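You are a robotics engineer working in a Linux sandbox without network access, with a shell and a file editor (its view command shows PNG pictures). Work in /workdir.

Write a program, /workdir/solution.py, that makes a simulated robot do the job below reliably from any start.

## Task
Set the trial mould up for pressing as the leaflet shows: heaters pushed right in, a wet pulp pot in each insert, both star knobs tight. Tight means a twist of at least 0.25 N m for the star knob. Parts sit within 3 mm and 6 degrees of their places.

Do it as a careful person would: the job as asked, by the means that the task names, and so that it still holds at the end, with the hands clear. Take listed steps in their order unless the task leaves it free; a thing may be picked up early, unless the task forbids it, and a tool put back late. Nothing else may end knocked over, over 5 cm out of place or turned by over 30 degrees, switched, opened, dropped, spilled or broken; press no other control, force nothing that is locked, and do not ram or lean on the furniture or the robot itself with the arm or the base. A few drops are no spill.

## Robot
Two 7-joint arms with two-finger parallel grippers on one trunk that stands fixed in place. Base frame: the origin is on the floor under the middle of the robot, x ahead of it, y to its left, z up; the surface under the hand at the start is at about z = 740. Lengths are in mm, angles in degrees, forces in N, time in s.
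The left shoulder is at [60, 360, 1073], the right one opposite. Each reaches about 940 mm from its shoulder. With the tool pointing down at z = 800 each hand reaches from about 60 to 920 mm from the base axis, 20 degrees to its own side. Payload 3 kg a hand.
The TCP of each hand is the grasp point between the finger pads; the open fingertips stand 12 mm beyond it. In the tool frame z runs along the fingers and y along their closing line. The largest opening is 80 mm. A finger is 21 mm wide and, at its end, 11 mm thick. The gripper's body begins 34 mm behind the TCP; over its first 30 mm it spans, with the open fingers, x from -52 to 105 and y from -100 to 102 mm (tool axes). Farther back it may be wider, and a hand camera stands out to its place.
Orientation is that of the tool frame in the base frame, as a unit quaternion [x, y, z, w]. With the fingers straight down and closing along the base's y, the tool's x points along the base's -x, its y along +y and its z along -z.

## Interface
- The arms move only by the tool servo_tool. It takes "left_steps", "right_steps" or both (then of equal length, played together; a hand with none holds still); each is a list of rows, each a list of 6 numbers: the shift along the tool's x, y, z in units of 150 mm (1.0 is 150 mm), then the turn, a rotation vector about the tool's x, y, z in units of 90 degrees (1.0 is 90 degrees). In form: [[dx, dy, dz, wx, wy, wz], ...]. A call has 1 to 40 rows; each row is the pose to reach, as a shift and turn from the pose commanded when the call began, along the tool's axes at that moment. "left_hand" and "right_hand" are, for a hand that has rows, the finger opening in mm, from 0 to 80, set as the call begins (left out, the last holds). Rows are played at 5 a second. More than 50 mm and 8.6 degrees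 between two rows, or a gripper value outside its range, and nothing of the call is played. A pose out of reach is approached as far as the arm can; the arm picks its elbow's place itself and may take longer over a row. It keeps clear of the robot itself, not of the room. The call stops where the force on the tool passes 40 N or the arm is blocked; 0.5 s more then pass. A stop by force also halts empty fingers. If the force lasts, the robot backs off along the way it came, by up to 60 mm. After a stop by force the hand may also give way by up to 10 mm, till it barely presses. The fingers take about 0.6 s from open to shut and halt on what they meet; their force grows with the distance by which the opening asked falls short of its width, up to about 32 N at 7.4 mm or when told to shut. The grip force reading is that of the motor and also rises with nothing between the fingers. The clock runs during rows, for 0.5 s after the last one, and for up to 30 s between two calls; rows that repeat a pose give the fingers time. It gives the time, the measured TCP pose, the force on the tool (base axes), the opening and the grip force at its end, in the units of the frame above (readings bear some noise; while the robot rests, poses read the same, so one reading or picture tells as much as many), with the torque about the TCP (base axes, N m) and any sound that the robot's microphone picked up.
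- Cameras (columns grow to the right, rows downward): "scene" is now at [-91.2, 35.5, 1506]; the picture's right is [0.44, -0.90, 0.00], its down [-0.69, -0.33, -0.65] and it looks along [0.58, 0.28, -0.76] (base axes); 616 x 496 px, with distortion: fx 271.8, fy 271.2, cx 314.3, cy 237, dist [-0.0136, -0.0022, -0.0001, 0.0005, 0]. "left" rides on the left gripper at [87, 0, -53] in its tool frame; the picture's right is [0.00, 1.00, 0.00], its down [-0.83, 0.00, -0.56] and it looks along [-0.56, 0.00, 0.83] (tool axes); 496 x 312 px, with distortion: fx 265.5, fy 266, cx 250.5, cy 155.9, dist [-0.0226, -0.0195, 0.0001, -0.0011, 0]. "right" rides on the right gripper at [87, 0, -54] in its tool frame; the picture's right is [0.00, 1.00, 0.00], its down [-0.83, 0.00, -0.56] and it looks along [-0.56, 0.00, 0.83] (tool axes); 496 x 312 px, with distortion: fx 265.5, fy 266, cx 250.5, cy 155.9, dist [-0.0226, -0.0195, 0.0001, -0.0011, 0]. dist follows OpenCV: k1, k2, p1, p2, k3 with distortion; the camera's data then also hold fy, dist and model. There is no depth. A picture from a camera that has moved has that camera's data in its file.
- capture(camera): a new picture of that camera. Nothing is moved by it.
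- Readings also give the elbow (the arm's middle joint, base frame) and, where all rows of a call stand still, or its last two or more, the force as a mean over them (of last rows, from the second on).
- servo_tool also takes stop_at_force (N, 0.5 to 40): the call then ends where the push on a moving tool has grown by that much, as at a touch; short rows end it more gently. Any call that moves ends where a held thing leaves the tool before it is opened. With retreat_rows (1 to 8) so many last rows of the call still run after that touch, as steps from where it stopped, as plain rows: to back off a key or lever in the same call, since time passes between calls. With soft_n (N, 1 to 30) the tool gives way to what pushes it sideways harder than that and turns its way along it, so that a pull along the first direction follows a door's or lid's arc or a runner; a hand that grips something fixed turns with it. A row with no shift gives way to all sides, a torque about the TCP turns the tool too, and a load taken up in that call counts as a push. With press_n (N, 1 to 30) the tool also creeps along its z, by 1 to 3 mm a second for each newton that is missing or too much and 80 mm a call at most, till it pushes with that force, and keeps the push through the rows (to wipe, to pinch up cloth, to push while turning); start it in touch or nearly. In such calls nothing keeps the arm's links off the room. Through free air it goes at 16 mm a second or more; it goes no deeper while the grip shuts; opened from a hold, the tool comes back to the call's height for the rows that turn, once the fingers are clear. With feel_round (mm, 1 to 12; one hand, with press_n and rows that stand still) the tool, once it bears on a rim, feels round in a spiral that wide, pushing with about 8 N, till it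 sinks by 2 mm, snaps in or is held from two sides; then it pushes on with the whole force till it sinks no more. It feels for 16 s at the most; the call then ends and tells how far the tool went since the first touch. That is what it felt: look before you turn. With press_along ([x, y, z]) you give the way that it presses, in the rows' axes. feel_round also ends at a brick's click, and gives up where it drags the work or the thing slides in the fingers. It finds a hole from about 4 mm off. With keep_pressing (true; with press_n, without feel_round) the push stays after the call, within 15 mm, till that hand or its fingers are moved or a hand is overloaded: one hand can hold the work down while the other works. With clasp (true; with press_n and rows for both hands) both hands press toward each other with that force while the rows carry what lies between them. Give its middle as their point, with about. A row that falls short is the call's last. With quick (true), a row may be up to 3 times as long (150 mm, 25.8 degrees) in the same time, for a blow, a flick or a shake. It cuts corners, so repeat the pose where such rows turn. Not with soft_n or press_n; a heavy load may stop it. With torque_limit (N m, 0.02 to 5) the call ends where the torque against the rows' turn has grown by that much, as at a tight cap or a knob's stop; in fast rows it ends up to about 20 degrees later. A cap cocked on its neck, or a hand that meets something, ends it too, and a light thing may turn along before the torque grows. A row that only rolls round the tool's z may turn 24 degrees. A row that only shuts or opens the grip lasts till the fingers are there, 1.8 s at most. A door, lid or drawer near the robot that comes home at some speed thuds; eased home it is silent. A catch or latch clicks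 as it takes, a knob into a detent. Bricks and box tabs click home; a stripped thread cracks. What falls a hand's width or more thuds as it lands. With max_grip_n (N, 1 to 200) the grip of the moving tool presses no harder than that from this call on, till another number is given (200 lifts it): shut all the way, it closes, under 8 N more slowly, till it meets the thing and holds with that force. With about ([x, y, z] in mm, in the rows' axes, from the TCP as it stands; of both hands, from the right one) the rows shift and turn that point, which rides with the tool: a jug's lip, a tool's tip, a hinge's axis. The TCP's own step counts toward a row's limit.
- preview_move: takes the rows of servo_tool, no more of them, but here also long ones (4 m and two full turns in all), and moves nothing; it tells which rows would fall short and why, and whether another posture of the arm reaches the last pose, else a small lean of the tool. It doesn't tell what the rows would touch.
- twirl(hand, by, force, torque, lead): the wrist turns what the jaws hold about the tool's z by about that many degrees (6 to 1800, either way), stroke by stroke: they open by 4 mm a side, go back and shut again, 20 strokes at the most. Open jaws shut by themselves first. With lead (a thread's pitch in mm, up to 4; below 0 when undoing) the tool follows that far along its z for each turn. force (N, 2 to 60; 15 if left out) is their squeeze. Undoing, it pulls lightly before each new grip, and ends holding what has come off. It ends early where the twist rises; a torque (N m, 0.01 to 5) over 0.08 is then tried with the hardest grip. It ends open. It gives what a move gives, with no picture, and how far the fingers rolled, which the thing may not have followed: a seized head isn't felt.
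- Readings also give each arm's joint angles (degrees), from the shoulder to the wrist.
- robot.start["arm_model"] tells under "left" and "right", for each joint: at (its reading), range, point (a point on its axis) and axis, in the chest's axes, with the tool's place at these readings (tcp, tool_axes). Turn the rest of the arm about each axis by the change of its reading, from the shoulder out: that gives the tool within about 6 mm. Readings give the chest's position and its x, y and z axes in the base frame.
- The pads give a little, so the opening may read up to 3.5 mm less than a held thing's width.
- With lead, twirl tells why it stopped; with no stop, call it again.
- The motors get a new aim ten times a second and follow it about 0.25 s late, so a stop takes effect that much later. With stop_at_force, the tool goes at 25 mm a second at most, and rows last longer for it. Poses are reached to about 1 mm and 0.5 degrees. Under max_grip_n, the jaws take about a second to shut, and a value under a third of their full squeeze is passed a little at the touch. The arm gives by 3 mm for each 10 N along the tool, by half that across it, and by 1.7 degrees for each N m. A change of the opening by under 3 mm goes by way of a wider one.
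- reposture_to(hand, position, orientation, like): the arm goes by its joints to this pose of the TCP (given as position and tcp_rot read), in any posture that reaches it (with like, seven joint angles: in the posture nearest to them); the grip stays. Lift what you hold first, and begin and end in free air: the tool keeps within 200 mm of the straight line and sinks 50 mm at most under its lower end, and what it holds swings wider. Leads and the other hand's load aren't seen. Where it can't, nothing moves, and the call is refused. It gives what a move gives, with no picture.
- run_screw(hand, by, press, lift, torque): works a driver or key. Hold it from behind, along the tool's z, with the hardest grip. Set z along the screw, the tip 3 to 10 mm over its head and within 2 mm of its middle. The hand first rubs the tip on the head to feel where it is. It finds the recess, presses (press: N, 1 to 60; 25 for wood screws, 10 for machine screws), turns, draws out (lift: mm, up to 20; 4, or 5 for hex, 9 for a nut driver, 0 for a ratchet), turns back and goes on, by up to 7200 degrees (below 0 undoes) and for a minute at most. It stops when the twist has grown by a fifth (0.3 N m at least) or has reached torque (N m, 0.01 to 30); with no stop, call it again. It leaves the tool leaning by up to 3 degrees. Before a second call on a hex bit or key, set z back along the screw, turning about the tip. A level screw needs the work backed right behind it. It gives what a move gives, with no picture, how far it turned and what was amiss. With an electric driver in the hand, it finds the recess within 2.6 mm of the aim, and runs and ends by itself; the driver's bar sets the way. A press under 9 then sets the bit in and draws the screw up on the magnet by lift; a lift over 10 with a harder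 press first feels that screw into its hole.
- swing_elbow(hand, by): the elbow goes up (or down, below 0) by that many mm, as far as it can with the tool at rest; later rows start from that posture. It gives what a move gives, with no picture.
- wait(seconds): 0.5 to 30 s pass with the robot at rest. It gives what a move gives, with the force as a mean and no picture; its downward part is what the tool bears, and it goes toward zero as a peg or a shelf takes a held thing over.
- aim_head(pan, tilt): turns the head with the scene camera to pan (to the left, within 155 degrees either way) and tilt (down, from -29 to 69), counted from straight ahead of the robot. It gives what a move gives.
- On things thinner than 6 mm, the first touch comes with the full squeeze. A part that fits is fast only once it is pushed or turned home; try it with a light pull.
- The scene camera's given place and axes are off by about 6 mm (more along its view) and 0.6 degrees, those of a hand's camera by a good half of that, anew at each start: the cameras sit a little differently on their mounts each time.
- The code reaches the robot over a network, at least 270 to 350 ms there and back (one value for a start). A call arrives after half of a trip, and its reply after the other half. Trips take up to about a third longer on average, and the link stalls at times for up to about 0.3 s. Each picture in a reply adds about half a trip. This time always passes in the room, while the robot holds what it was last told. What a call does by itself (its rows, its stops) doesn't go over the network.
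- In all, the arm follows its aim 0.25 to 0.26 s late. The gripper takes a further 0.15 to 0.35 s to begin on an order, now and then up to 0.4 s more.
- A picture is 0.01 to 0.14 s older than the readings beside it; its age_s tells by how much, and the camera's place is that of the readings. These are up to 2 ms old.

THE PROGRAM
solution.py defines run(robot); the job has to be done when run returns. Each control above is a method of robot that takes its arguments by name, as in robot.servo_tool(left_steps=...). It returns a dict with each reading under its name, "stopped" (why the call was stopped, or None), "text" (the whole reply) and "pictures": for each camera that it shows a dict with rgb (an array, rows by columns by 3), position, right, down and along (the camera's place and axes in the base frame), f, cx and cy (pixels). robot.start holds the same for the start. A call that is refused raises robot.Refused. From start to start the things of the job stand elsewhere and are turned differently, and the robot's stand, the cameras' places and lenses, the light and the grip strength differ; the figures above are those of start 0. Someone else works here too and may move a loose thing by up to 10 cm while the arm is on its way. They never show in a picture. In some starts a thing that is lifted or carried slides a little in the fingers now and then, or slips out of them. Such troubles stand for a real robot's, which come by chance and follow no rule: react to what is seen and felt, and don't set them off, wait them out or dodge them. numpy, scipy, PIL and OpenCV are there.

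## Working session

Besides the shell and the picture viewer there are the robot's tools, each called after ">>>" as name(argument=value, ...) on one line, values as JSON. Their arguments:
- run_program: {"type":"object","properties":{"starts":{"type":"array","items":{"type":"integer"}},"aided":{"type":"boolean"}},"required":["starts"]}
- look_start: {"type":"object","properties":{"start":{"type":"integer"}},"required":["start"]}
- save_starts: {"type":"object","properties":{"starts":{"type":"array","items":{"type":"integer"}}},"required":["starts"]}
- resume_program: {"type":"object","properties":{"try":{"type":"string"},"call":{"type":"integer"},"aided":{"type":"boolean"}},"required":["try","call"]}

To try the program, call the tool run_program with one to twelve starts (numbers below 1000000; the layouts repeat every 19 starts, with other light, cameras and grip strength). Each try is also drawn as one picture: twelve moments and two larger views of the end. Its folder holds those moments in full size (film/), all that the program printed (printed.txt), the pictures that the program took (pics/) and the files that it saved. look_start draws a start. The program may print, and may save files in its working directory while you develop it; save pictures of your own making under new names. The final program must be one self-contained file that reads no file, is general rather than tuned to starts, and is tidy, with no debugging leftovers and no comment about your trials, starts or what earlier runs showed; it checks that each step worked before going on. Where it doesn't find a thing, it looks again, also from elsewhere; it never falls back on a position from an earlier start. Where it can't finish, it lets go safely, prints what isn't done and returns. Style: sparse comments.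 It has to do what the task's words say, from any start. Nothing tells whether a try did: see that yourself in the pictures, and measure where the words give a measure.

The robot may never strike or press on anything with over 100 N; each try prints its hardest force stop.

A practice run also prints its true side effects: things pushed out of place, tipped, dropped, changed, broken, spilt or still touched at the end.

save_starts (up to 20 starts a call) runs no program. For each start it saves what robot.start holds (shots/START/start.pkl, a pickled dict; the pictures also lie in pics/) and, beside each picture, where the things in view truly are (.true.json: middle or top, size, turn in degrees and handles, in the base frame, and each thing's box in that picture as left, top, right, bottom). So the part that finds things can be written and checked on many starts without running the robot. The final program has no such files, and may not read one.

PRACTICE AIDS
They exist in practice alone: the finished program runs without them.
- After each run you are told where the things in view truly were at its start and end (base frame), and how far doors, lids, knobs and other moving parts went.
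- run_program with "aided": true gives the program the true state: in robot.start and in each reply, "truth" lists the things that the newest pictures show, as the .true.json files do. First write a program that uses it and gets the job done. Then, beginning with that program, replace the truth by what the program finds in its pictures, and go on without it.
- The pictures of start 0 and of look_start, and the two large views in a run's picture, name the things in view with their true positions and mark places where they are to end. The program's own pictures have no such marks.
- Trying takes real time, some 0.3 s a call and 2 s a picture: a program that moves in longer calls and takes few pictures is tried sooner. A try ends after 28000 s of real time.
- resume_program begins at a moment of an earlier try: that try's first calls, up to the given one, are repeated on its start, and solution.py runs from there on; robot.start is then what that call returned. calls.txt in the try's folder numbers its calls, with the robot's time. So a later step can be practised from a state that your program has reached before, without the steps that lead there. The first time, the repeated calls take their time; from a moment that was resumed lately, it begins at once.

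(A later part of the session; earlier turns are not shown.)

```bash
cd /workdir; cat src/d_find.py
```

```text
# ---------------------------------------------------------------- parts

@dataclass(frozen=True)
class Kind:
    name: str
    count: int
    radius: float         # half of what the fingers hold
    height: float
    grip: float           # TCP above the part's place
    opening: float
    flanks: tuple = ()    # straight runs of a turned part: from (along, radius) to (along, radius)
    arcs: tuple = ()      # (along, radius) of the edges round it
    rims: tuple = ()      # radii of the round edges on its top
    colours: tuple = ()   # (radius, colour) on its top
    body: tuple = ()      # (along, colour) of the middle of its coloured side


HEATER = Kind("heater", 3, 9, 9, 3.5, 36, ((-13, 8.87, 12.7, 8.87), (13, 6, 82, 6)),
              ((-8.14, 9.22), (-4.35, 9.22), (12.7, 8.87), (82.1, 5.5)))
SENSOR = Kind("sensor", 1, 7.5, 38, 28, 36, ((0, 3, 11, 3), (15, 7.4, 38, 7.4)), ((0, 2.8), (15, 7), (38, 6.8)),
              (6.8,), ((3.5, "green"),), (26.5, "green"))
INSERT = Kind("insert", 3, 26, 40, 30, 72, ((0, 26, 40, 26),), ((0, 25.6), (40, 25.6)),
              (20, 25.6), ((23, "brass"), (16, "brass")), (20, "brass"))
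POT = Kind("pot", 3, 24, 32, 31, 66, ((0, 13.6, 29, 19.9), (29, 23.6, 32, 23.6)), ((0, 13.3), (32, 23.6)),
           (18.2, 23.6), ((21.2, "pulp"),), (20, "beige"))
SLEEVE = Kind("sleeve", 2, 12.5, 36, 30, 45, ((0, 12.2, 36, 12.2),), ((0, 12), (36, 12)),
              (8.1, 12), ((10, "blue"),), (18, "blue"))
PLATE = Kind("punch plate", 1, 24, 0, -6.5, 62)
KNOB = Kind("star knob", 2, 19, 17, 14, 56, ((0, 19, 17, 19),), (), (4.4, 8.6), ((6.5, "brass"), (13, "black")))
ROUND = SENSOR, INSERT, POT, SLEEVE, KNOB

CRADLE_AXIS = 764.0
HEATER_RESTS = (CRADLE_AXIS, 0.0), (TABLE + 9, 2.0)  # height and pitch, in the cradle and on the table
PUNCHES, PUNCH_DEPTH, PUNCH_TIP = (-64, 0, 64), 39.0, 10.5


@dataclass(eq=False)
class Part:
    """`place` is a round part's foot, a heater's head, or the middle of the plate's top face."""
    kind: Kind
    place: np.ndarray
    yaw: float = 0.0
    pitch: float = 0.0
    roll: float = 0.0
    score: float = 1.0

    @property
    def axes(self):
        return Rotation.from_euler("ZYX", (self.yaw, self.pitch, self.roll), degrees=True).as_matrix()

    @property
    def axis(self):
        return self.axes[:, 2 if self.kind in ROUND else 0]

    @property
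    def middle(self):
        return self.place + self.axis * (self.kind.height / 2 if self.kind in ROUND else 0)

    @property
    def tipped(self):
        return self.axes[2, 2] < 0.85

    @property
    def upside_down(self):
        return self.axes[2, 2] < -0.7

    def end_for_end(self):
        return replace(self, place=self.place + self.kind.height * self.axis, yaw=self.yaw + 180, pitch=180 - self.pitch)

    def rings(self, margin=0.0, spacing=100.0):
        u, v = (self.axes[:, :2] if self.kind in ROUND else self.axes[:, 1:]).T
        stations = [station for a, ra, b, rb in self.kind.flanks
                    for station in np.linspace((a - margin, ra), (b + margin, rb), int((b - a) / spacing) + 2)]
        return np.vstack([circle(self.place + along * self.axis, r + margin, 8 + 4 * int(r / 6), u, v)[0]
                          for along, r in stations])

    def solid(self, margin=0.0):
        """Points whose hull holds the part."""
        if self.kind is not PLATE:
            return self.rings(margin)
        x, y = 126 + margin, 24 + margin
        tips = corners((-77, -PUNCH_TIP, -PUNCH_DEPTH), (77, PUNCH_TIP, -PUNCH_DEPTH))
        return self.place + np.vstack([corners((-x, -y, -10 - margin), (x, y, margin)), tips]) @ self.axes.T

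    def top(self):
        """Points all over the part's upper side."""
        if self.kind is HEATER or self.kind in ROUND and self.tipped:
            return self.rings(spacing=8)
        if self.kind is PLATE:
            face = Grid(np.zeros(3), (126, 24), 6).points.reshape(-1, 3)
            tips = [circle(vec(x, 0, -PUNCH_DEPTH), PUNCH_TIP, 8)[0] for x in PUNCHES]
            points = np.vstack([face, face - 10 * EZ, *tips])
        else:
            points = np.vstack([circle(self.kind.height * EZ, r, int(1.5 * r) + 4)[0]
                                for r in np.arange(self.kind.radius, 0, -7)])
        return self.place + points @ self.axes.T

    def on_table(self):
        return replace(self, place=self.place + (TABLE - self.solid()[:, 2].min()) * EZ)


def distinct(parts, apart):
    kept = []
    for part in sorted(parts, key=lambda p: -p.score):
        if all(norm((part.middle - other.middle)[:2]) > apart for other in kept):
            kept.append(part)
    return kept


def field_of_view(view, z, step, reach=330):
    """A raster over what a picture shows of a level, out to `reach` from under the camera."""
    coarse = Grid(at_height(view.eye, z), reach, 10).points
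    shown = coarse[view.sees(coarse) & (np.linalg.norm((coarse - view.eye)[..., :2], axis=-1) < reach)]
    low, high = (shown.min(0), shown.max(0)) if len(shown) else (coarse[0, 0], coarse[0, 0])
    return Grid((low + high) / 2, (high - low)[:2] / 2 + 20, step)


def rim_edges(kind, foot):
    return join([circle(foot + kind.height * EZ, r, 16 + int(r)) for r in kind.rims])


def hollow(view, insert):
    """Whether a picture shows the cavity in an insert's top, and not its closed foot."""
    top = insert.place + INSERT.height * insert.axis
    rings = (circle(top, r, 24, *insert.axes[:, :2].T)[0] for r in (23, 17))
    rim, wall = (view.sample(view.tone, view.project(ring))[:, 0] for ring in rings)
    return np.median(abs(rim - wall)) > 0.13


def find_round(view, kind, foot=TABLE, around=None, span=20, least=0.68):
    """Upright parts of a kind with their foot at a given height."""
    top, step = foot + kind.height, 1.0 if kind.radius < 20 else 1.5
    grid = field_of_view(view, top, step) if around is None else Grid(at_height(around, top), span + 30, step)
    level = Level(view, grid)
    colour = np.mean([level.colour_score(circle(0, r, 16)[0], c) for r, c in kind.colours], axis=0)
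    if colour.max() < 0.6:
        return []
    edge, seen = level.edge_score(*rim_edges(kind, np.zeros(3)))
    score = edge * np.minimum(colour / 0.8, 1) * (colour > 0.6) * (seen > 0.6) * np.sqrt(seen)
    parts = [Part(kind, at_height(grid.points[cell], foot), score=float(score[cell]))
             for cell in grid.peaks(score, least, 8)]
    parts = [part for part in parts if kind is not INSERT or hollow(view, part)]
    return [p for p in distinct(parts, max(1.6 * kind.radius, 24)) if around is None or norm((p.place - around)[:2]) < span]


def refine_round(views, part):
    place, share, _ = fit_edges(views, lambda view, p: rim_edges(part.kind, at_height(p, part.place[2])),
                                part.place[:2], 3.0, (3, 1.5))
    return Part(part.kind, at_height(place, part.place[2]), score=share)


def facing_frame(view, point, axis):
    """Across an axis as the camera sees it, and from the axis toward the camera."""
    side = np.cross(axis, view.eye - point)
    side /= norm(side)
    return side, np.cross(side, axis)


def outline(view, part, length=np.inf):
    """The edges of a turned part that lies on its side, up to a length along it."""
    kind, axis = part.kind, part.axis
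    side, front = facing_frame(view, part.place, axis)
    distance, along = (view.eye - part.place) @ np.c_[front, axis]
    edges = []
    for (a, ra, b, rb), sign in product(kind.flanks, (-1, 1)):
        ahead = (ra + (rb - ra) * (along - a) / (b - a)) / distance
        if b < length:
            out = sign * np.sqrt(max(1 - ahead ** 2, 0)) * side + np.clip(ahead, -1, 1) * front
            points, tangents = segment(part.place + (a + 1) * axis + ra * out, part.place + (b - 1) * axis + rb * out,
                                       min(14, int((b - a) / 2.5) + 1))
            edges.append((points, tangents * (abs(ahead) < 0.9)))
    angles = np.radians(np.linspace(-60, 60, 9))[:, None]
    edges += [(part.place + station * axis + r * (np.cos(angles) * front + np.sin(angles) * side),
               np.cos(angles) * side - np.sin(angles) * front) for station, r in kind.arcs if station < length]
    points, tangents = join(edges)
    ends = (part.place + kind.height * axis, axis, kind.rims), (part.place, -axis, kind.arcs[0][1:])
    for end, out, radii in ends if kind.rims else ():
        height, depth = (view.eye - end) @ out, (end - points) @ out
        if height > 0:
            crossing = points + (view.eye - points) * (depth / (depth + height))[:, None]
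            tangents[(depth > 0.1) & (np.linalg.norm(crossing - end, axis=1) < radii[-1])] = 0
        ring, around = join([circle(end, r, 16, side, front) for r in radii])
        points, tangents = join([(points, tangents), (ring, around * (height > 0.3 * distance))])
    return points, tangents


def refine_lying(view, part, spread, length=np.inf, reaches=(3, 2, 1.5)):
    """Fits place, yaw and pitch, within the given uncertainties."""
    p, share, _ = fit_edges([view], lambda _, q: outline(view, Part(part.kind, q[:3], *q[3:]), length),
                            (*part.place, part.yaw, part.pitch), vec(*spread), reaches)
    return Part(part.kind, p[:3], *p[3:], score=share)


def blobs(view, mask, z, least, most):
    """The middle pixels of patches whose area, if they are at the height z, is within bounds."""
    _, _, stats, centres = cv2.connectedComponentsWithStats(mask * view.clear)
    for area, pixel in zip(stats[1:, cv2.CC_STAT_AREA], centres[1:]):
        distance = norm(view.on_level(pixel, z) - view.eye)
        if distance < 480 and least < area * (distance / view.focal[0]) ** 2 < most:
            yield pixel


def rate_heater(view, heater, length=np.inf):
    score, seen = view.support(*outline(view, heater, length))
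    front = facing_frame(view, heater.place, heater.axis)[1]
    tone = view.sample(view.tone, view.project(heater.place + 9 * front + vec(-6.3, 0, 4, 8)[:, None] * heater.axis))
    white = coloured(tone[1:], "pale") & (tone[1:, 0] > tone[0, 0] + 0.15)
    return float(score * seen * white.mean())


def find_heaters(view):
    """Heaters, by their red bands. Only from close by do their height and pitch show."""
    def guess(z, yaw, pitch=0.0):
        front = facing_frame(view, view.on_level(band, z + 6), heading(yaw))[1]
        heater = Part(HEATER, view.on_level(band, z + 7 * front[2]) - 7 * front + 6.3 * heading(yaw), yaw, pitch)
        return replace(heater, score=rate_heater(view, heater))

    found, redness = [], view.tone[..., 1]
    bands = coloured(view.tone, "red") & (redness > 0.6 * ndimage.maximum_filter(redness, 13))
    for band in blobs(view, bands, CRADLE_AXIS + 6, 12, 170):
        rough = max((guess(CRADLE_AXIS, yaw) for yaw in range(-180, 180, 6)), key=lambda heater: heater.score)
        if rough.score < 0.2:
            continue
        close = norm(rough.place - view.eye) < 185
        attitudes = product((749, 757, 765, 773), (-10, 0, 10)) if close else [(CRADLE_AXIS, 0)]
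        guesses = [max((guess(z, rough.yaw + yaw, pitch) for yaw in range(-9, 10, 3)), key=lambda heater: heater.score)
                   for z, pitch in attitudes]
        fits = [refine_lying(view, heater, (5, 5, 6, 4, 6) if close else (3, 3, 0.1, 3, 0.1))
                for heater in sorted(guesses, key=lambda heater: -heater.score)[:3]]
        best = max(fits, key=lambda heater: heater.score)
        for z, pitch in HEATER_RESTS if close else ():
            if abs(best.place[2] - z) < 4.5 and abs(best.pitch - pitch) < 4:
                place = view.on_level(view.project(best.place), z)
                best = refine_lying(view, Part(HEATER, place, best.yaw, pitch), (3, 3, 0.1, 3, 0.1))
        found.append(replace(best, score=rate_heater(view, best)))
    return distinct([heater for heater in found if heater.score > 0.35], 15)


def rate_lying(view, part):
    return replace(part, score=float(np.prod(view.support(*outline(view, part)))))


def follow_lying(view, part, twist=3):
    """A fallen part as a picture shows it near where it is thought to be."""
    nearby = (rate_lying(view, replace(part, place=place)) for place in Grid(part.place, 6, 2).points.reshape(-1, 3))
    part = refine_lying(view, max(nearby, key=lambda other: other.score), (4, 4, 0.1, twist, 0.1), reaches=(4, 2.5, 1.5))
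    slant = (view.eye - part.middle) @ part.axis / norm(view.eye - part.middle)
    if part.kind is INSERT and abs(slant) > 0.38:
        facing = part if slant > 0 else part.end_for_end()
        part = facing if hollow(view, facing) else facing.end_for_end()
    return rate_lying(view, part)


def find_lying(view, kind):
    """Round parts that have fallen over on the table."""
    def guess(yaw, pitch=71.0 if kind is POT else 90.0):
        part = Part(kind, np.zeros(3), yaw, pitch).on_table()
        body = part.place + along * part.axis
        return rate_lying(view, replace(part, place=part.place + view.on_level(pixel, body[2]) - body))

    along, colour = kind.body
    found, area = [], 4 * kind.radius * (kind.height - along)
    mask = cv2.morphologyEx(coloured(view.tone, colour).astype(np.uint8), cv2.MORPH_CLOSE, np.ones((3, 3)))
    for pixel in blobs(view, mask, TABLE + kind.radius, 0.5 * area, 2.4 * area):
        guesses = [max(map(guess, range(yaw, yaw + 45, 5)), key=lambda part: part.score) for yaw in range(0, 360, 45)]
        guesses = sorted(guesses, key=lambda part: -part.score)[:4] + [guess(0, 180)] * (kind is INSERT)
        fits = [follow_lying(view, part, 8) for part in guesses]
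        DBG.log("lying", kind.name, [(round(f.yaw), round(f.score, 2)) for f in fits])  #DBG
        found.append(max(fits, key=lambda part: part.score))
    return [part for part in found if part.score > 0.5]


def plate_face():
    border = [segment((-122, y, 0), (122, y, 0), 24) for y in (-23.8, 23.8)]
    border += [segment((x, -21, 0), (x, 21, 0), 8) for x in (-125.7, 125.7)]
    marks = [circle(vec(x, 0, 0), r, 12) for x, r in ((-110, 8.3), (-64, 4.5), (0, 4.5), (64, 4.5), (110, 8.3))]
    return join(border), join(marks)


def plate_edges(view, p):
    axes = Part(PLATE, p[:3], *p[3:]).axes
    eye = (view.eye - p[:3]) @ axes
    facing = eye / norm(eye)
    border, (marks, tangents) = plate_face()
    edges = [(border[0], border[1] * ((eye[2] > 0) | ((border[0] * eye)[:, 1:2] > 23.7 ** 2))),
             (marks, tangents * (facing[2] > 0.3))]
    for side in (-1, 1):
        lower, tangents = segment((-122, 23.8 * side, -10), (122, 23.8 * side, -10), 16)
        edges.append((lower, tangents * (facing[1] * side > 0.35)))
        for x in PUNCHES:
            out = side * heading(bearing(eye - x * EX) + 90)
            flank, tangents = segment(vec(x, 0, -20) + 15.3 * out, vec(x, 0, -34) + 12 * out, 6)
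            rise = (-10 - flank[:, 2:]) / np.maximum(eye[2] - flank[:, 2:], 1e-3)
            past_slab = abs(flank[:, 1:2] + rise * (eye[1] - flank[:, 1:2])) > 25
            edges.append((flank, tangents * past_slab * (abs(eye[1]) > 1.8 * abs(eye[2]))))
    points, tangents = join(edges)
    return p[:3] + points @ axes.T, tangents @ axes.T


def match_pattern(level, pattern, inside, colour, yaws):
    """The best place and yaw on a level for a pattern of edges around a coloured area."""
    best = 0.0, None, None
    area = (coloured(level.tone, colour) * level.seen).sum() * level.grid.step ** 2
    for yaw in yaws if area > 1500 else ():
        back = turn(yaw * EZ).T
        edge, seen = level.edge_score(pattern[0] @ back, pattern[1] @ back)
        score = edge * np.sqrt(seen) * (seen > 0.55) * level.colour_score(inside @ back, colour)
        cell = np.unravel_index(score.argmax(), score.shape)
        if score[cell] > best[0]:
            best = float(score[cell]), level.grid.points[cell], float(yaw)
    return best


def refine_plate(views, part):
    spread = vec(4, 4, 1, 3, 0.5, 2) if part.tipped else vec(4, 4, 4, 3, 2, 2)
    p, share, count = fit_edges(views, plate_edges, (*part.place, part.yaw, part.pitch, part.roll), spread, (4, 2.5, 1.5))
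    return Part(PLATE, p[:3], *p[3:], score=share * min(1, count / 60))


def find_plate(views, keep_out):
    """The punch plate, lying on its punches or tipped onto a long edge; None if it isn't seen."""
    face = np.array([(x, y, 0) for x in range(-100, 101, 40) for y in (-15, 15)], float)
    rim = join([segment((-122, y, 0), (122, y, 0), 24) for y in (-4.6, 4.6)]
               + [segment((x, -3, 0), (x, 3, 0), 3) for x in (-126, 126)])
    for tipped in (False, True):
        pattern, inside = (rim, face[::2] * EX) if tipped else (join(plate_face()), face)
        guesses = []
        for view in views:
            level = Level(view, field_of_view(view, 786.0 if tipped else 782.0, 2.5))
            for solid in keep_out:
                level.blank(view, solid)
            score, place, yaw = match_pattern(level, pattern, inside, "steel", np.arange(-90, 90, 2.5))
            if score > 0.25 and tipped:
                guesses += [Part(PLATE, place - 14 * heading(a + 90) - 20 * EZ, a, 0, 65, score) for a in (yaw, yaw + 180)]
            elif score > 0.25:
                guesses.append(Part(PLATE, place, yaw, score=score))
        plates = [refine_plate(views, guess) for guess in sorted(guesses, key=lambda g: -g.score)[:6]]
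        DBG.log("plates", [(p.place.round(), round(p.score, 2), np.round([p.yaw, p.pitch, p.roll])) for p in plates])  #DBG
        best = max(plates, key=lambda plate: plate.score, default=None)
        if best and best.score > 0.6:
            return best
    return None


def misplacement(view, part):
    """How far from its place a picture shows a part; infinite if it isn't seen near there."""
    if part.kind is HEATER:
        drawn = [replace(part, place=part.place - out * part.axis) for out in np.arange(-2.0, 72.0)]
        best = max(drawn, key=lambda heater: rate_heater(view, heater, 13))
        best = refine_lying(view, best, (2, 2, 0.1, 0.1, 0.1), 13)
        places = [best.place] if rate_heater(view, best, 13) > 0.4 else []
    elif part.kind is PLATE:
        plate = refine_plate([view], part)
        places = [plate.place] if plate.score > 0.6 and norm(rotvec(plate.axes @ part.axes.T)) < 4 else []
    else:
        places = [refine_round([view], found).place
                  for found in find_round(view, part.kind, part.place[2], part.place, least=0.38)]
    DBG.log("misplaced", part.kind.name, [place - part.place for place in places])  #DBG
    return min((norm(place - part.place) for place in places), default=np.inf)


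# ---------------------------------------------------------------- the mould's base

BASE_TOP = 792.0
POCKETS, POSTS = (-64.0, 0.0, 64.0), (-110.0, 110.0)
# In the leaflet's order.
SEATS = {HEATER: [(-63.0, y, 764.0) for y in POCKETS], SENSOR: [(-38.0, -32.0, 781.0)],
         INSERT: [(0.0, y, 780.0) for y in POCKETS], POT: [(0.0, y, 794.0) for y in POCKETS],
         SLEEVE: [(0.0, y, BASE_TOP) for y in POSTS], PLATE: [(0.0, 0.0, 838.0)], KNOB: [(0.0, y, 838.0) for y in POSTS]}


def base_face(pockets):
    edges = [segment((x, -125, -0.7), (x, 125, -0.7), 24) for x in (-49.8, 49.8)]
    edges += [segment((-46, y, -0.7), (46, y, -0.7), 12) for y in (-129.6, 129.6)]
    edges += [circle(vec(x, y, 0), 4.7, 16) for x in (-37, 37) for y in (-116, 116)]
    return join(edges + [circle(vec(0, y, 0), 27.1, 24) for y in pockets])


class Base:
    """The mould's base: x runs along the heater bores, y along the row of pockets."""

    def __init__(self, centre, yaw):
        self.centre, self.yaw = at_height(centre, 0), yaw
        self.fitted, self.seats = [], dict(SEATS)

    def next_seat(self, kind):
        return next(seat for seat in self.seats[kind] if (kind, seat) not in self.fitted)

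    def put_off_lanes_near(self, points):
        self.seats[HEATER] = sorted(SEATS[HEATER], key=lambda seat: -sum(norm(self.point(*seat) - p) for p in points))

    def point(self, x, y, z):
        return self.centre + turn(self.yaw * EZ) @ vec(x, y, z)

    def local(self, point):
        return (point - self.centre) @ turn(self.yaw * EZ)

    def parts(self):
        return [Part(kind, self.point(*seat), yaw=self.yaw + 90 * (kind is PLATE)) for kind, seat in self.fitted]

    def solids(self, margin=0.0):
        """What stands on the base."""
        posts = [drum(self.point(0, y, BASE_TOP), 8 + margin, 55 + margin) for y in POSTS]
        return posts + [part.solid(margin) for part in self.parts() if part.kind is not HEATER]

    def block(self, margin=0.0):
        box = corners((-54 - margin, -132 - margin, TABLE), (54 + margin, 132 + margin, BASE_TOP + margin))
        return np.array([self.point(*corner) for corner in box])

    def top(self):
        face = Grid(vec(0, 0, BASE_TOP), (52, 130), 6.5).points.reshape(-1, 3) @ turn(self.yaw * EZ).T + self.centre
        posts = [circle(self.point(0, y, z), r, 8)[0] for y in POSTS for z, r in ((815, 8), (834, 8), (847, 4))]
        return np.vstack([face, *posts, *(part.top() for part in self.parts())])

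    def refit(self, views, reaches=(4, 2, 1.5)):
        """Corrects the pose from pictures; False where they don't show the base here."""
        face = base_face([y for y in POCKETS if not any(kind is INSERT and seat[1] == y for kind, seat in self.fitted)])
        masks = [view.clear.copy() for view in views]
        for view, mask in zip(views, masks):
            for solid in self.solids(2.5):
                view.paint(mask, solid)

        def model(view, p):
            back = turn(p[2] * EZ).T
            return face[0] @ back + vec(p[0], p[1], BASE_TOP + p[3]), face[1] @ back

        p, share, count = fit_edges(views, model, (*self.centre[:2], self.yaw, 0), vec(5, 5, 2, 0.5), reaches, masks)
        DBG.log("base fit", p, round(share, 2), count)  #DBG
        if share < (0.6 if len(views) == 1 else 0.5) or count < 35:
            return False
        shift, twist = vec(p[0], p[1], 0) - self.centre, p[2] - self.yaw
        weight = 1.0 if norm(shift) > 2.5 or abs(twist) > 1 else min(count / 280, 1.0)
        self.centre, self.yaw = self.centre + weight * shift, self.yaw + weight * twist
        return True


def find_base(views, pockets=POCKETS):
    """Candidates for the base's pose, the best first."""
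    inside = np.array([(x, y, 0) for x in (-44, 44) for y in range(-100, 101, 25)], float)
    found = [match_pattern(Level(view, field_of_view(view, BASE_TOP, 2.5)), base_face(pockets), inside, "steel",
                           range(-45, 46, 3)) for view in views]
    return [(place, yaw) for score, place, yaw in sorted(found, key=lambda f: -f[0]) if score > 0.25]
```

```bash
cd /workdir; cat src/e_bench.py src/f_arm.py
```

```text
# ---------------------------------------------------------------- the bench

CLUTTER_HEIGHT = 30.0


def hand_boxes(opening, load=None, shut=False):
    """The hand and its load, as boxes (low corner, high corner) in the tool's frame."""
    boxes = [((-33, -102, -300), (33, 102, -34)), ((-52, -80, -300), (62, 80, -38)),
             ((62, -62, -300), (85, 62, -38)), ((85, -42, -300), (108, 42, -38)), ((-62, -75, -300), (62, 75, -100))]
    for side, (outer, front) in product((-1, 1), ((14.5, 12), (21, -4), (27, -13))):
        low, high = sorted((side * opening / 2 * (not shut), side * (opening / 2 + outer)))
        boxes.append(((-10.5, low, -40), (10.5, high, front)))
    if load is not None:
        boxes.append((load.min(0), load.max(0)))
    return np.array(boxes, float)


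def box_corners(boxes):
    return np.stack([boxes[:, ends, range(3)] for ends in product((0, 1), repeat=3)], 1)


def lowest(pose, boxes):
    return pose[2] + (box_corners(boxes) @ tool_axes(*pose[3:])[2]).min()


def clearance(cloud, pose, boxes):
    near = cloud[np.linalg.norm(cloud[:, :2] - pose[:2], axis=1) < 300]
    local = ((near - pose[:3]) @ tool_axes(*pose[3:]))[:, None]
    gaps = np.maximum(np.maximum(boxes[:, 0] - local, local - boxes[:, 1]), 0)
    return float(np.sqrt((gaps ** 2).sum(-1).min(initial=1e4)))


def passing_height(cloud, pose, boxes):
    """The lowest TCP height at which the hand passes well over everything."""
    near = cloud[np.linalg.norm(cloud[:, :2] - pose[:2], axis=1) < 300]
    local = ((near - at_height(pose, 0)) @ turn(pose[3] * EZ))[:, None]
    solids = box_corners(boxes) @ tool_axes(0, *pose[4:]).T
    low, high = solids.min(1), solids.max(1)
    under = ((local[..., :2] > low[:, :2] - 16) & (local[..., :2] < high[:, :2] + 16)).all(-1)
    return max(TABLE + 70, ((local[..., 2] - low[:, 2] + 12) * under).max(initial=0))


class Bench:
    """What is known of the table: the base, loose parts, the leaflet, clutter and free room."""

    def __init__(self):
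        self.grid = Grid(vec(640, 200, TABLE), (440, 760), 4)
        self.base, self.parts, self.leaflet = None, [], None
        self.free = np.zeros(self.grid.points.shape[:2], bool)
        self.clutter = self.wall = np.empty((0, 3))

    def loose(self, kind):
        return [part for part in self.parts if part.kind is kind]

    def left_to_fit(self, kind):
        return kind.count - sum(fitted is kind for fitted, _ in self.base.fitted)

    def beside_base(self, view):
        mask = view.clear.copy()
        for solid in [self.base.block(), *self.base.solids(1)]:
            view.paint(mask, solid)
        return mask

    def detect(self, view, kind, lying=False):
        """Loose parts of a kind in one picture."""
        if not self.left_to_fit(kind):
            return []
        found = find_heaters(view) if kind is HEATER else (find_lying if lying else find_round)(view, kind)
        mask = self.beside_base(view)
        return [part for part in found if view.sees((part.middle + kind.height / 2 * EZ)[None], mask)[0]
                and not self.in_bore(part) and self.before_leaflet(part.place)]

    def in_bore(self, part):
        x, y, _ = self.base.local(part.place + 70 * part.axis)
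        return part.kind is HEATER and abs(x) < 54 and abs(y) < 132

    def before_leaflet(self, point):
        if self.leaflet is None:
            return True
        depth, side, _ = (point - self.leaflet[0]) @ turn(self.leaflet[1] * EZ)
        return depth < 0 or abs(side) > 210

    def locate_base(self, views):
        if self.base and self.base.refit(views, (5, 3, 1.5)):
            return True
        for place, yaw in find_base(views, () if self.base and self.left_to_fit(INSERT) < INSERT.count else POCKETS):
            base = Base(place, yaw)
            if self.base:
                base.fitted, base.seats = self.base.fitted, self.base.seats
            if base.refit(views, (5, 3, 1.5)):
                self.base = base
                return True
        return False

    def gather(self, views, kind, near=None):
        """A kind's parts in the pictures; fallen ones are sought where too few stand, or none at a given place."""
        apart = max(1.6 * kind.radius, 24)
        found = distinct([part for view in views for part in self.detect(view, kind)], apart)
        enough = (len(found) >= self.left_to_fit(kind) if near is None
                  else any(norm(part.middle - near) < apart for part in found))
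        if kind.body and not enough:
            fallen = distinct([part for view in views for part in self.detect(view, kind, lying=True)], apart)
            found += [part for part in fallen if all(norm(part.middle - other.middle) > apart for other in found)]
        return found[:self.left_to_fit(kind)]

    def rebuild(self, views):
        """Takes everything in afresh from pictures of the whole table."""
        points = self.grid.points
        seen = np.array([view.sees(points) for view in views])
        tones = np.array([view.sample(view.tone, view.project(points)) for view in views])
        self.free = (seen & coloured(tones, "table")).any(0)
        self.find_leaflet((seen & coloured(tones, "pale")).any(0) & ~self.free)
        self.parts = [part for kind in (HEATER, *ROUND) for part in self.gather(views, kind)]
        if self.left_to_fit(PLATE):
            plate = find_plate(views, [self.base.block(3)])
            self.parts += [plate] * bool(plate)
        busy = np.zeros_like(self.free)
        for view in views:
            mask = view.clear.copy()
            for solid in [self.base.block(5), *self.base.solids(5), *(p.solid(5) for p in self.parts + self.base.parts())]:
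                view.paint(mask, solid)
            busy |= view.sees(points, mask)
        labels, _ = ndimage.label(ndimage.binary_opening(self.free, iterations=2))
        largest = labels == np.bincount(labels[labels > 0]).argmax()
        table = np.zeros(largest.shape, np.uint8)
        cv2.fillConvexPoly(table, cv2.convexHull(cv2.findNonZero(largest.astype(np.uint8))), 1)
        self.free &= table > 0
        busy = ndimage.binary_opening(busy & ~self.free & ndimage.binary_erosion(table, iterations=3))
        self.clutter = points[busy] + CLUTTER_HEIGHT * EZ

    def find_leaflet(self, white):
        """The leaflet stands like a tent: a long white foot with free table before and beside it."""
        sheet = Grid(vec(35, 0, 0), (25, 200), 25).points.reshape(-1, 3)
        front = segment((-8, -210, 0), (-8, 210, 0), 16)[0]
        sides = np.array([(x, y, 0) for x in (10, 30) for y in (-220, 220)], float)
        best = 1.3
        for yaw in range(-44, 45, 2):
            back = turn(yaw * EZ).T
            score = sum(weight * self.grid.total(field.astype(np.float32), offsets @ back) / len(offsets)
                        for weight, field, offsets in ((1, white, sheet), (1, self.free, front), (0.3, self.free, sides)))
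            cell = np.unravel_index(score.argmax(), score.shape)
            if score[cell] > best:
                best, self.leaflet = score[cell], (self.grid.points[cell], yaw)
        DBG.log("leaflet", self.leaflet, best)  #DBG
        if self.leaflet:
            face = [(z / 2.75 - 3, y, z) for z in range(0, 271, 10) for y in range(-216, 217, 12)]
            rear = [(193 - x, y, z) for x, y, z in face[::2]]
            self.wall = self.leaflet[0] + np.array(face + rear) @ turn(self.leaflet[1] * EZ).T

    def update(self, view, sought):
        """Takes in the loose parts of one picture; returns those of the sought part's kind."""
        mask, shown = self.beside_base(view), {}
        for kind in (HEATER, *ROUND):
            shown[kind] = self.gather([view], kind, sought.middle) if kind is sought.kind else self.detect(view, kind)
        if sought.kind in ROUND and sought.tipped:
            still = follow_lying(view, sought)
            if still.score > 0.5:
                shown[sought.kind] = [still] + [part for part in shown[sought.kind] if norm(part.middle - still.middle) > 30]
        if sought.kind is PLATE:
            plate = refine_plate([view], sought)
            plate = plate if plate.score > 0.6 else find_plate([view], [self.base.block(3)])
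            shown[PLATE] = [plate] * bool(plate)
        for kind, found in shown.items():
            others = [p for p in self.loose(kind) if all(norm((p.middle - f.middle)[:2]) > 22 for f in found)]
            others.sort(key=lambda part: view.sees(part.top(), mask).mean())
            self.parts = [p for p in self.parts if p.kind is not kind] + (found + others)[:self.left_to_fit(kind)]
        return [part for part in shown[sought.kind] if part in self.parts]

    def cloud(self, without=None, clutter=True):
        """Points on top of everything that the hand could meet."""
        return np.vstack([self.base.top(), self.wall, self.clutter[:len(self.clutter) * clutter],
                          *(part.top() for part in self.parts if part is not without)])

    def route(self, start, end, boxes, step):
        """Poses from above `start` to above `end`, low but over everything."""
        cloud, options = self.cloud(), []
        for gap in (None, 40, 110, 170) if self.leaflet else (None,):
            stops = [start, end]
            if gap:
                back = heading(self.leaflet[1])
                stops[1:1] = [shifted(pose, -back * max(0, (pose[:3] - self.leaflet[0]) @ back + gap)) for pose in stops]
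            stops = np.array(stops)
            steps = np.diff(stops, axis=0)
            marks = np.r_[0, np.cumsum(np.maximum(np.linalg.norm(steps[:, :2], axis=1),
                                                  step / 7 * np.linalg.norm(steps[:, 3:], axis=1)) + 1e-3)]
            way = np.linspace(0, marks[-1], int(marks[-1] / step) + 2)
            poses = np.column_stack([np.interp(way, marks, column) for column in stops.T])
            need = np.array([passing_height(cloud, pose, boxes) for pose in poses])
            need[[0, -1]] = np.maximum(need[[0, -1]], stops[[0, -1], 2])
            z = (need - 0.9 * np.abs(way[:, None] - way)).max(1)
            poses[:, 2] = np.minimum(np.maximum.accumulate(z), np.maximum.accumulate(z[::-1])[::-1])
            options.append((poses[:, 2].max() + 0.1 * marks[-1], len(options), poses))
            if poses[:, 2].max() < max(start[2], end[2], 905) + 1:
                break
        return min(options)[2]

    def take(self, part):
        self.parts.remove(part)
        if part.kind in ROUND or part.tipped:
            cells = np.rint((part.solid(8) - self.grid.points[0, 0])[:, 1::-1] / self.grid.step).astype(np.int32)
            self.free = cv2.fillConvexPoly(self.free.astype(np.uint8), cv2.convexHull(cells), 1) > 0

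    def is_free(self, points):
        cells = np.rint((points - self.grid.points[0, 0])[:, :2] / self.grid.step).astype(int)
        return self.free[tuple(np.clip(cells, 0, np.array(self.free.shape) - 1).T)].all()

    def free_spots(self, radius, near):
        """Places on open table away from the base and its heater lanes, the nearest first."""
        points = self.grid.points[::4, ::4]
        room = ndimage.distance_transform_edt(self.free)[::4, ::4] * self.grid.step
        x, y, _ = np.moveaxis(np.abs(self.base.local(points) + 55 * EX), -1, 0)
        spots = points[(room > radius + 26) & ((x > 150 + radius) | (y > 170 + radius))]
        for part in self.parts:
            gaps = np.linalg.norm(spots[:, None, :2] - part.top()[:, :2], axis=2).min(1, initial=np.inf)
            spots = spots[gaps > radius + 36]
        return spots[np.argsort(np.linalg.norm(spots - near, axis=1))]


# ---------------------------------------------------------------- arms

class Setback(Exception):
    """A step went wrong in a way that a fresh look and another try may mend."""


@dataclass(eq=False)
class Grasp:
    """A way to hold a part: the tool's pose, and the lean and roll at which the part then is as in its seat."""
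    part: Part
    pose: np.ndarray
    level: float
    bank: float = 0.0

    @property
    def by_edge(self):
        return abs(self.bank) > 45

    @property
    def width(self):
        return 11.0 if self.by_edge else 2 * self.part.kind.radius

    @property
    def opening(self):
        return 28.0 if self.by_edge else self.part.kind.opening

    @property
    def offset(self):
        """The part's place in the tool's frame; the fingers centre it."""
        x, y, z = (self.part.place - self.pose[:3]) @ tool_axes(*self.pose[3:])
        return vec(x, 5 * np.sign(self.bank), 29.5) if self.by_edge else vec(x, y * (self.bank != 0), z)

    @property
    def solid(self):
        return (self.carried(self.pose).solid() - self.pose[:3]) @ tool_axes(*self.pose[3:])

    @property
    def approach(self):
        return shifted(self.pose, -(70 if self.part.kind is PLATE else 48) * tool_axes(*self.pose[3:])[:, 2])

    @property
    def brink(self):
        """From here on the hand feels its way."""
        return 0.8 * self.approach + 0.2 * self.pose

    @property
    def upright_lean(self):
        """The lean at which the part can be left upright on the table (or on its side, if upside down), or None."""
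        wanted = self.level - np.copysign(90, self.level) * self.part.upside_down
        lean = float(np.clip(wanted, -56, 28))
        return lean if abs(lean - wanted) < (3 if self.part.kind is SENSOR else 13) else None

    def resembles(self, pose):
        change = self.pose - pose
        return norm(change[:3]) < 12 and abs(wrap(change[3], 180)) < 25 and norm(change[4:]) < 6

    def placing(self, place, *angles):
        """The tool's pose that puts the part's place there."""
        return np.r_[place - tool_axes(*angles) @ self.offset, angles]

    def carried(self, pose):
        """The part with the tool at a pose."""
        twist = self.part.yaw - self.pose[3] if self.part.kind not in ROUND else 0.0
        tilt = vec(self.level - pose[4], pose[5] - self.bank) * np.cos(np.radians(twist))
        return Part(self.part.kind, pose[:3] + tool_axes(*pose[3:]) @ self.offset, pose[3] + twist, *tilt)

    def roll_over(self, pose):
        """From a pose with the tilted plate's punches on the table: the pose in which the hand is past it
        after drawing it upright, and the plate on its punches."""
        tilted = self.carried(pose)
        plate = replace(tilted, roll=0.0)
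        plate.place = tilted.place + (tilted.axes - plate.axes) @ vec(0, -PUNCH_TIP, -PUNCH_DEPTH)
        return shifted(pose, 56 * plate.axes[:, 1] - 3 * EZ), plate


class Arm:
    """One arm, with the pose last commanded; its yaw isn't wrapped."""

    def __init__(self, robot, name):
        self.robot, self.name = robot, name
        self.side = 1 if name == "left" else -1
        self.shoulder = vec(60, 360 * self.side, 1073)
        self.reply = robot.start
        self.mount, self.tint = NOMINAL_MOUNT, np.zeros(3)
        self.load = None
        self.adopt_reading()

    def reading(self, key):
        return self.reply[f"{self.name}_{key}"]

    @property
    def measured(self):
        return vec(*self.reading("position")), Rotation.from_quat(self.reading("tcp_rot")).as_matrix()

    @property
    def position(self):
        return self.pose[:3]

    @property
    def axes(self):
        return tool_axes(*self.pose[3:])

    @property
    def width(self):
        return self.reading("gripper_width")

    def adopt_reading(self):
        position, axes = self.measured
        self.pose = np.r_[position, tool_angles(axes)]
        wrist = bearing(position - self.shoulder) + self.side * self.reading("joint angles")[6]
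        self.pose[3] = wrist + wrap(self.pose[3] - wrist)
        self.anchored = False

    def spare_reach(self, point, *angles):
        fingers = tool_axes(*angles)[:, 2] if angles else -EZ
        flange = point - 210 * fingers - self.shoulder
        outward = flange - (flange @ fingers) * fingers
        return 700 - norm(flange - 88 * outward / norm(outward))

    def middle_yaw(self, point):
        """The yaw in the middle of the wrist's roll."""
        return bearing(point[:3] - self.shoulder) - 45 * self.side

    def unwound(self, pose):
        middle = self.middle_yaw(pose)
        return np.r_[pose[:3], middle + wrap(pose[3] - middle), pose[4:]]

    def strain(self, pose):
        """A cost that grows toward the limits of the arm's reach and its wrist's roll, and near the trunk."""
        spare, roll = self.spare_reach(pose[:3], *pose[3:]), abs(pose[3] - self.middle_yaw(pose)) + norm(pose[4:]) / 2
        if not 0 < spare < 545 or roll > 154:
            return np.inf
        flange_x = pose[0] - 210 * tool_axes(*pose[3:])[0, 2]
        return (max(0, 40 - spare, spare - 490) + max(0, roll - 120) + max(0, 240 - flange_x)) / 4

    def rows(self, poses):
        back = self.axes.T
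        return [[*(back @ (pose[:3] - self.position) / 150), *(rotvec(back @ tool_axes(*pose[3:])) / 90)] for pose in poses]

    def took(self, reply, pose):
        """Notes a move's reply; returns why the move didn't end at its pose, or None."""
        self.reply, self.pose = reply, np.array(pose)
        DBG.move(self)  #DBG
        position, axes = self.measured
        short = norm(position - self.position) > 9 or norm(rotvec(axes @ self.axes.T)) > 5
        self.anchored &= norm(position - self.position) < 4.5
        if reply["stopped"] or short or "out of reach" in reply["text"]:
            self.adopt_reading()
        self.check_load()
        return reply["stopped"] or ("it fell short" if short else None)

    def play(self, poses, opening=None, **options):
        """Plays poses as rows and returns why they were stopped, or None."""
        if opening is not None and abs(opening - self.width) > 2:
            options[f"{self.name}_hand"] = float(opening)
        while len(poses):
            # A row's turn counts from the call's first pose, so a call stays under half a turn.
            count = next((i for i, pose in enumerate(poses) if i == 40 or norm((pose - self.pose)[3:]) > 165), len(poses))
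            batch, poses = poses[:count], poses[count:]
            reply = self.robot.servo_tool(**{f"{self.name}_steps": self.rows(batch)}, **options)
            stopped = self.took(reply, batch[-1])
            options.pop(f"{self.name}_hand", None)
            if "press_n" in options or "soft_n" in options:
                self.adopt_reading()
            if stopped:
                return stopped
        return None

    def check_load(self):
        if self.load and (self.width < self.load.width - 9 or "left the tool" in self.reply["text"]):
            kind, self.load = self.load.part.kind, None
            raise Setback(f"the {kind.name} slipped from the fingers")

    def move(self, poses, opening=None):
        stopped = self.play(poses, opening)
        if stopped:
            raise Setback(f"the {self.name} arm stopped: {stopped}")

    def line(self, goal, step=45.0, eased=True, start=None):
        """Poses along a straight line to a pose or a point."""
        start = self.pose if start is None else start
        way = np.r_[goal, start[len(goal):]] - start
        count = max(1, int(np.ceil(max(norm(way[:3]) / step, norm(way[3:]) / 7.2) * (1.5 if eased else 1))))
        share = np.arange(1, count + 1)[:, None] / count
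        return list(start + way * (share * share * (3 - 2 * share) if eased else share))

    def glide(self, goal, step=20.0):
        self.move(self.line(goal, step))

    def rise(self, z):
        if z > self.pose[2]:
            self.glide(at_height(self.pose, z), 30)

    def touch(self, goal, force, slow=0.0):
        """Goes toward a point, the last `slow` mm of the way slowly; True if the hand met something."""
        start, way = self.pose, goal[:3] - self.position
        brake = shifted(start, way * max(0, 1 - slow / norm(way)))
        rows = self.line(brake, 4.5, False) * (slow < norm(way)) + self.line(goal[:3], 1.6, False, brake) * (slow > 0)
        stopped = self.play(rows, stop_at_force=force)
        if stopped and "as was asked" in stopped:
            self.pose = shifted(start, way * ((self.position - start[:3]) @ way) / (way @ way))
        return bool(stopped)

    def set_fingers(self, opening, **options):
        self.play([self.pose] * 3, opening, **options)

    def grip(self, grasp):
        """Shuts the fingers on a part; False, with them open again, if it isn't between them."""
        self.play([self.pose] * 4, 0, max_grip_n=8 if grasp.part.kind is POT else 200)
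        if -7 < self.width - grasp.width < 3:
            self.load = replace(grasp, pose=np.r_[self.best_position(), self.pose[3:]])
            return True
        self.set_fingers(grasp.opening)
        return False

    def release(self):
        grasp, self.load = self.load, None
        self.set_fingers(min(grasp.opening, 66))

    def anchor(self):
        """Makes the commanded pose exactly known again; high up, also brings a drifted elbow back."""
        joints, outward = vec(*self.reading("joint angles")), bearing(self.position - self.shoulder)
        if self.pose[2] > 885 and abs(joints[2]) > 20:
            upright = vec(-self.side * outward, joints[1] * np.cos(np.radians(joints[2])), 0, joints[3], 0, joints[5],
                          self.side * (self.pose[3] - outward))
            joints += (upright - joints) * min(1, 40 / abs(joints[2]))
        elif self.anchored:
            return
        try:
            reply = self.robot.reposture_to(hand=self.name, position=self.position.tolist(), like=joints.tolist(),
                                            orientation=Rotation.from_matrix(self.axes).as_quat().tolist())
        except self.robot.Refused:
            return
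        self.anchored = True
        self.took(reply, self.pose)

    def best_position(self):
        """Both the reading and the aim tell where the tool is."""
        error = self.measured[0] - self.position
        return self.position + error * (0.7 if self.anchored and norm(error) < 4 else 1.0)

    def look(self):
        picture = self.robot.capture(camera=self.name)
        DBG.picture(self, picture)  #DBG
        axes = turn((0.7 if self.anchored else 1.0) * rotvec(self.measured[1] @ self.axes.T)) @ self.axes
        view = View(picture["pictures"][self.name], self.best_position(), axes, self.width, self.mount)
        view.set_tint(self.tint)
        return view
```

```bash
cd /workdir; sed -n 252,270p runs/046_start79/calls.txt | cut -c1-200; echo; sed -n 134,150p runs/046_start77/calls.txt | cut -c1-200; tail -12 solution.py; ls runs | tail -12
```

```text
252 574.4 s capture
253 576.6 s servo_tool
254 580.1 s servo_tool
255 582.1 s servo_tool
256 582.4 s capture
257 589.9 s servo_tool
258 591.3 s servo_tool
259 594.4 s servo_tool
260 596.0 s servo_tool
261 597.8 s servo_tool
262 602.7 s servo_tool
263 604.6 s servo_tool
264 610.7 s servo_tool
265 612.6 s servo_tool
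266 614.1 s servo_tool
267 615.5 s reposture_to
268 619.7 s servo_tool
269 621.5 s servo_tool
270 623.3 s servo_tool

134 312.9 s servo_tool
135 315.0 s servo_tool
136 315.4 s capture
137 321.2 s servo_tool
138 321.5 s capture
139 323.9 s servo_tool
140 326.0 s servo_tool
141 327.7 s servo_tool
142 329.1 s servo_tool
143 334.6 s servo_tool
144 336.0 s servo_tool
145 340.8 s servo_tool
146 342.3 s servo_tool
147 343.8 s servo_tool
148 345.6 s reposture_to
149 350.6 s servo_tool
150 352.5 s servo_tool
        if s.budget<0: raise RuntimeError('dev budget')
DBG=_Dbg()
np.set_printoptions(precision=2,suppress=True,linewidth=200)

def run(robot):
    arm=Arm(robot,'left'); a=2.0 if arm.width<50 else 6.0
    for k in range(3):
        z=arm.pose[2]
        arm.play([arm.pose + vec(0,0,0,a*s,0,0) for s in (0,0,0,.5,1,1,0,-1,-1,0,1,0,-1,0,0)], press_n=10)
        print(arm.pose, arm.reading('contact_force'),arm.reading('wrist_torque'))
        arm.touch(at_height(arm.pose, z - 12), 10, slow=11)
        print(' ->',z,arm.pose)
040_start72
041_start35
042_start35
043_start21
044_start26
045_start26
046_start76
046_start77
046_start78
046_start79
046_start80
046_start82
```

>>> resume_program(try="046_start79", call=259, aided=true)

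```text
start 79: the program ran to its end; ended at 596 s after 6 calls; force stops 0; side effects: mo punch is still touched; picture: runs/047_start79/film.png
truly, at the start (base frame, mm): cartridge heater middle [483.0, -67.0, 764.0], turned -78.0 degrees; cavity insert middle [481.0, 272.0, 760.0], turned -104.0 degrees; wet pulp pot middle [582.0, 384.0, 756.0], turned -113.0 degrees; cartridge heater middle [495.0, -124.0, 764.0], turned -78.0 degrees; cavity insert middle [446.0, 394.0, 760.0], turned -72.0 degrees; wet pulp pot middle [559.0, 462.0, 756.0], turned -91.0 degrees; cartridge heater middle [507.0, -180.0, 764.0], turned -78.0 degrees; cavity insert middle [421.0, 474.0, 760.0], turned -80.0 degrees; wet pulp pot middle [547.0, 538.0, 756.0], turned -68.0 degrees; heat sensor middle [743.0, -175.0, 759.0], turned 164.0 degrees; punch plate middle [640.0, 647.0, 760.0], turned -10.0 degrees; stop sleeve middle [519.0, 13.0, 758.0], turned -99.0 degrees; stop sleeve middle [393.0, -63.0, 758.0], turned -131.0 degrees; star knob middle [625.0, -294.0, 749.0], turned -106.0 degrees; star knob middle [671.0, -103.0, 749.0], turned -169.0 degrees; white sensor block middle [495.0, -260.0, 749.0], turned -90.0 degrees
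truly, at the end (base frame, mm): cartridge heater middle [577.0, 214.0, 764.0], turned -90.0 degrees; cavity insert middle [605.0, 214.0, 800.0], turned 11.0 degrees; wet pulp pot middle [605.0, 214.0, 810.0], turned -77.0 degrees; cartridge heater middle [577.0, 150.0, 764.0], turned -90.0 degrees; cavity insert middle [605.0, 151.0, 800.0], turned -71.0 degrees; cartridge heater middle [577.0, 86.0, 764.0], turned -90.0 degrees; cavity insert middle [605.0, 86.0, 800.0], turned -77.0 degrees; heat sensor middle [566.0, 118.0, 800.0], turned 84.0 degrees; punch plate middle [605.0, 151.0, 818.0], turned -90.0 degrees; stop sleeve middle [605.0, 260.0, 810.0], turned 131.0 degrees; stop sleeve middle [605.0, 40.0, 810.0], turned 178.0 degrees; star knob middle [625.0, -294.0, 749.0], turned -106.0 degrees; star knob middle [671.0, -103.0, 749.0], turned -169.0 degrees; mould base middle [605.0, 150.0, 794.0], turned -90.0 degrees; mould leaflet middle [903.0, 79.0, 873.0], turned -104.0 degrees; white heater cradle middle [498.0, -123.0, 752.0], turned -78.0 degrees
[605.3  151.3  836.2  -90.32   0.08   0.24] [-2.8, -0.3, 6.8] [0.15, 0.12, 0.01]
 -> 836.4 [605.3  151.3  836.2  -90.32   0.08   0.24]
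[605.3  151.2  835.9  -90.32   0.16   0.16] [-1.9, -1.7, 4.0] [0.14, 0.07, 0.13]
 -> 836.2 [605.3  151.2  835.9  -90.32   0.16   0.16]
[604.7  151.   836.8  -90.32   0.08   0.24] [-2.1, 1.0, 4.9] [-0.15, 0.0, 0.02]
 -> 835.9 [604.7  151.   836.8  -90.32   0.08   0.24]
```

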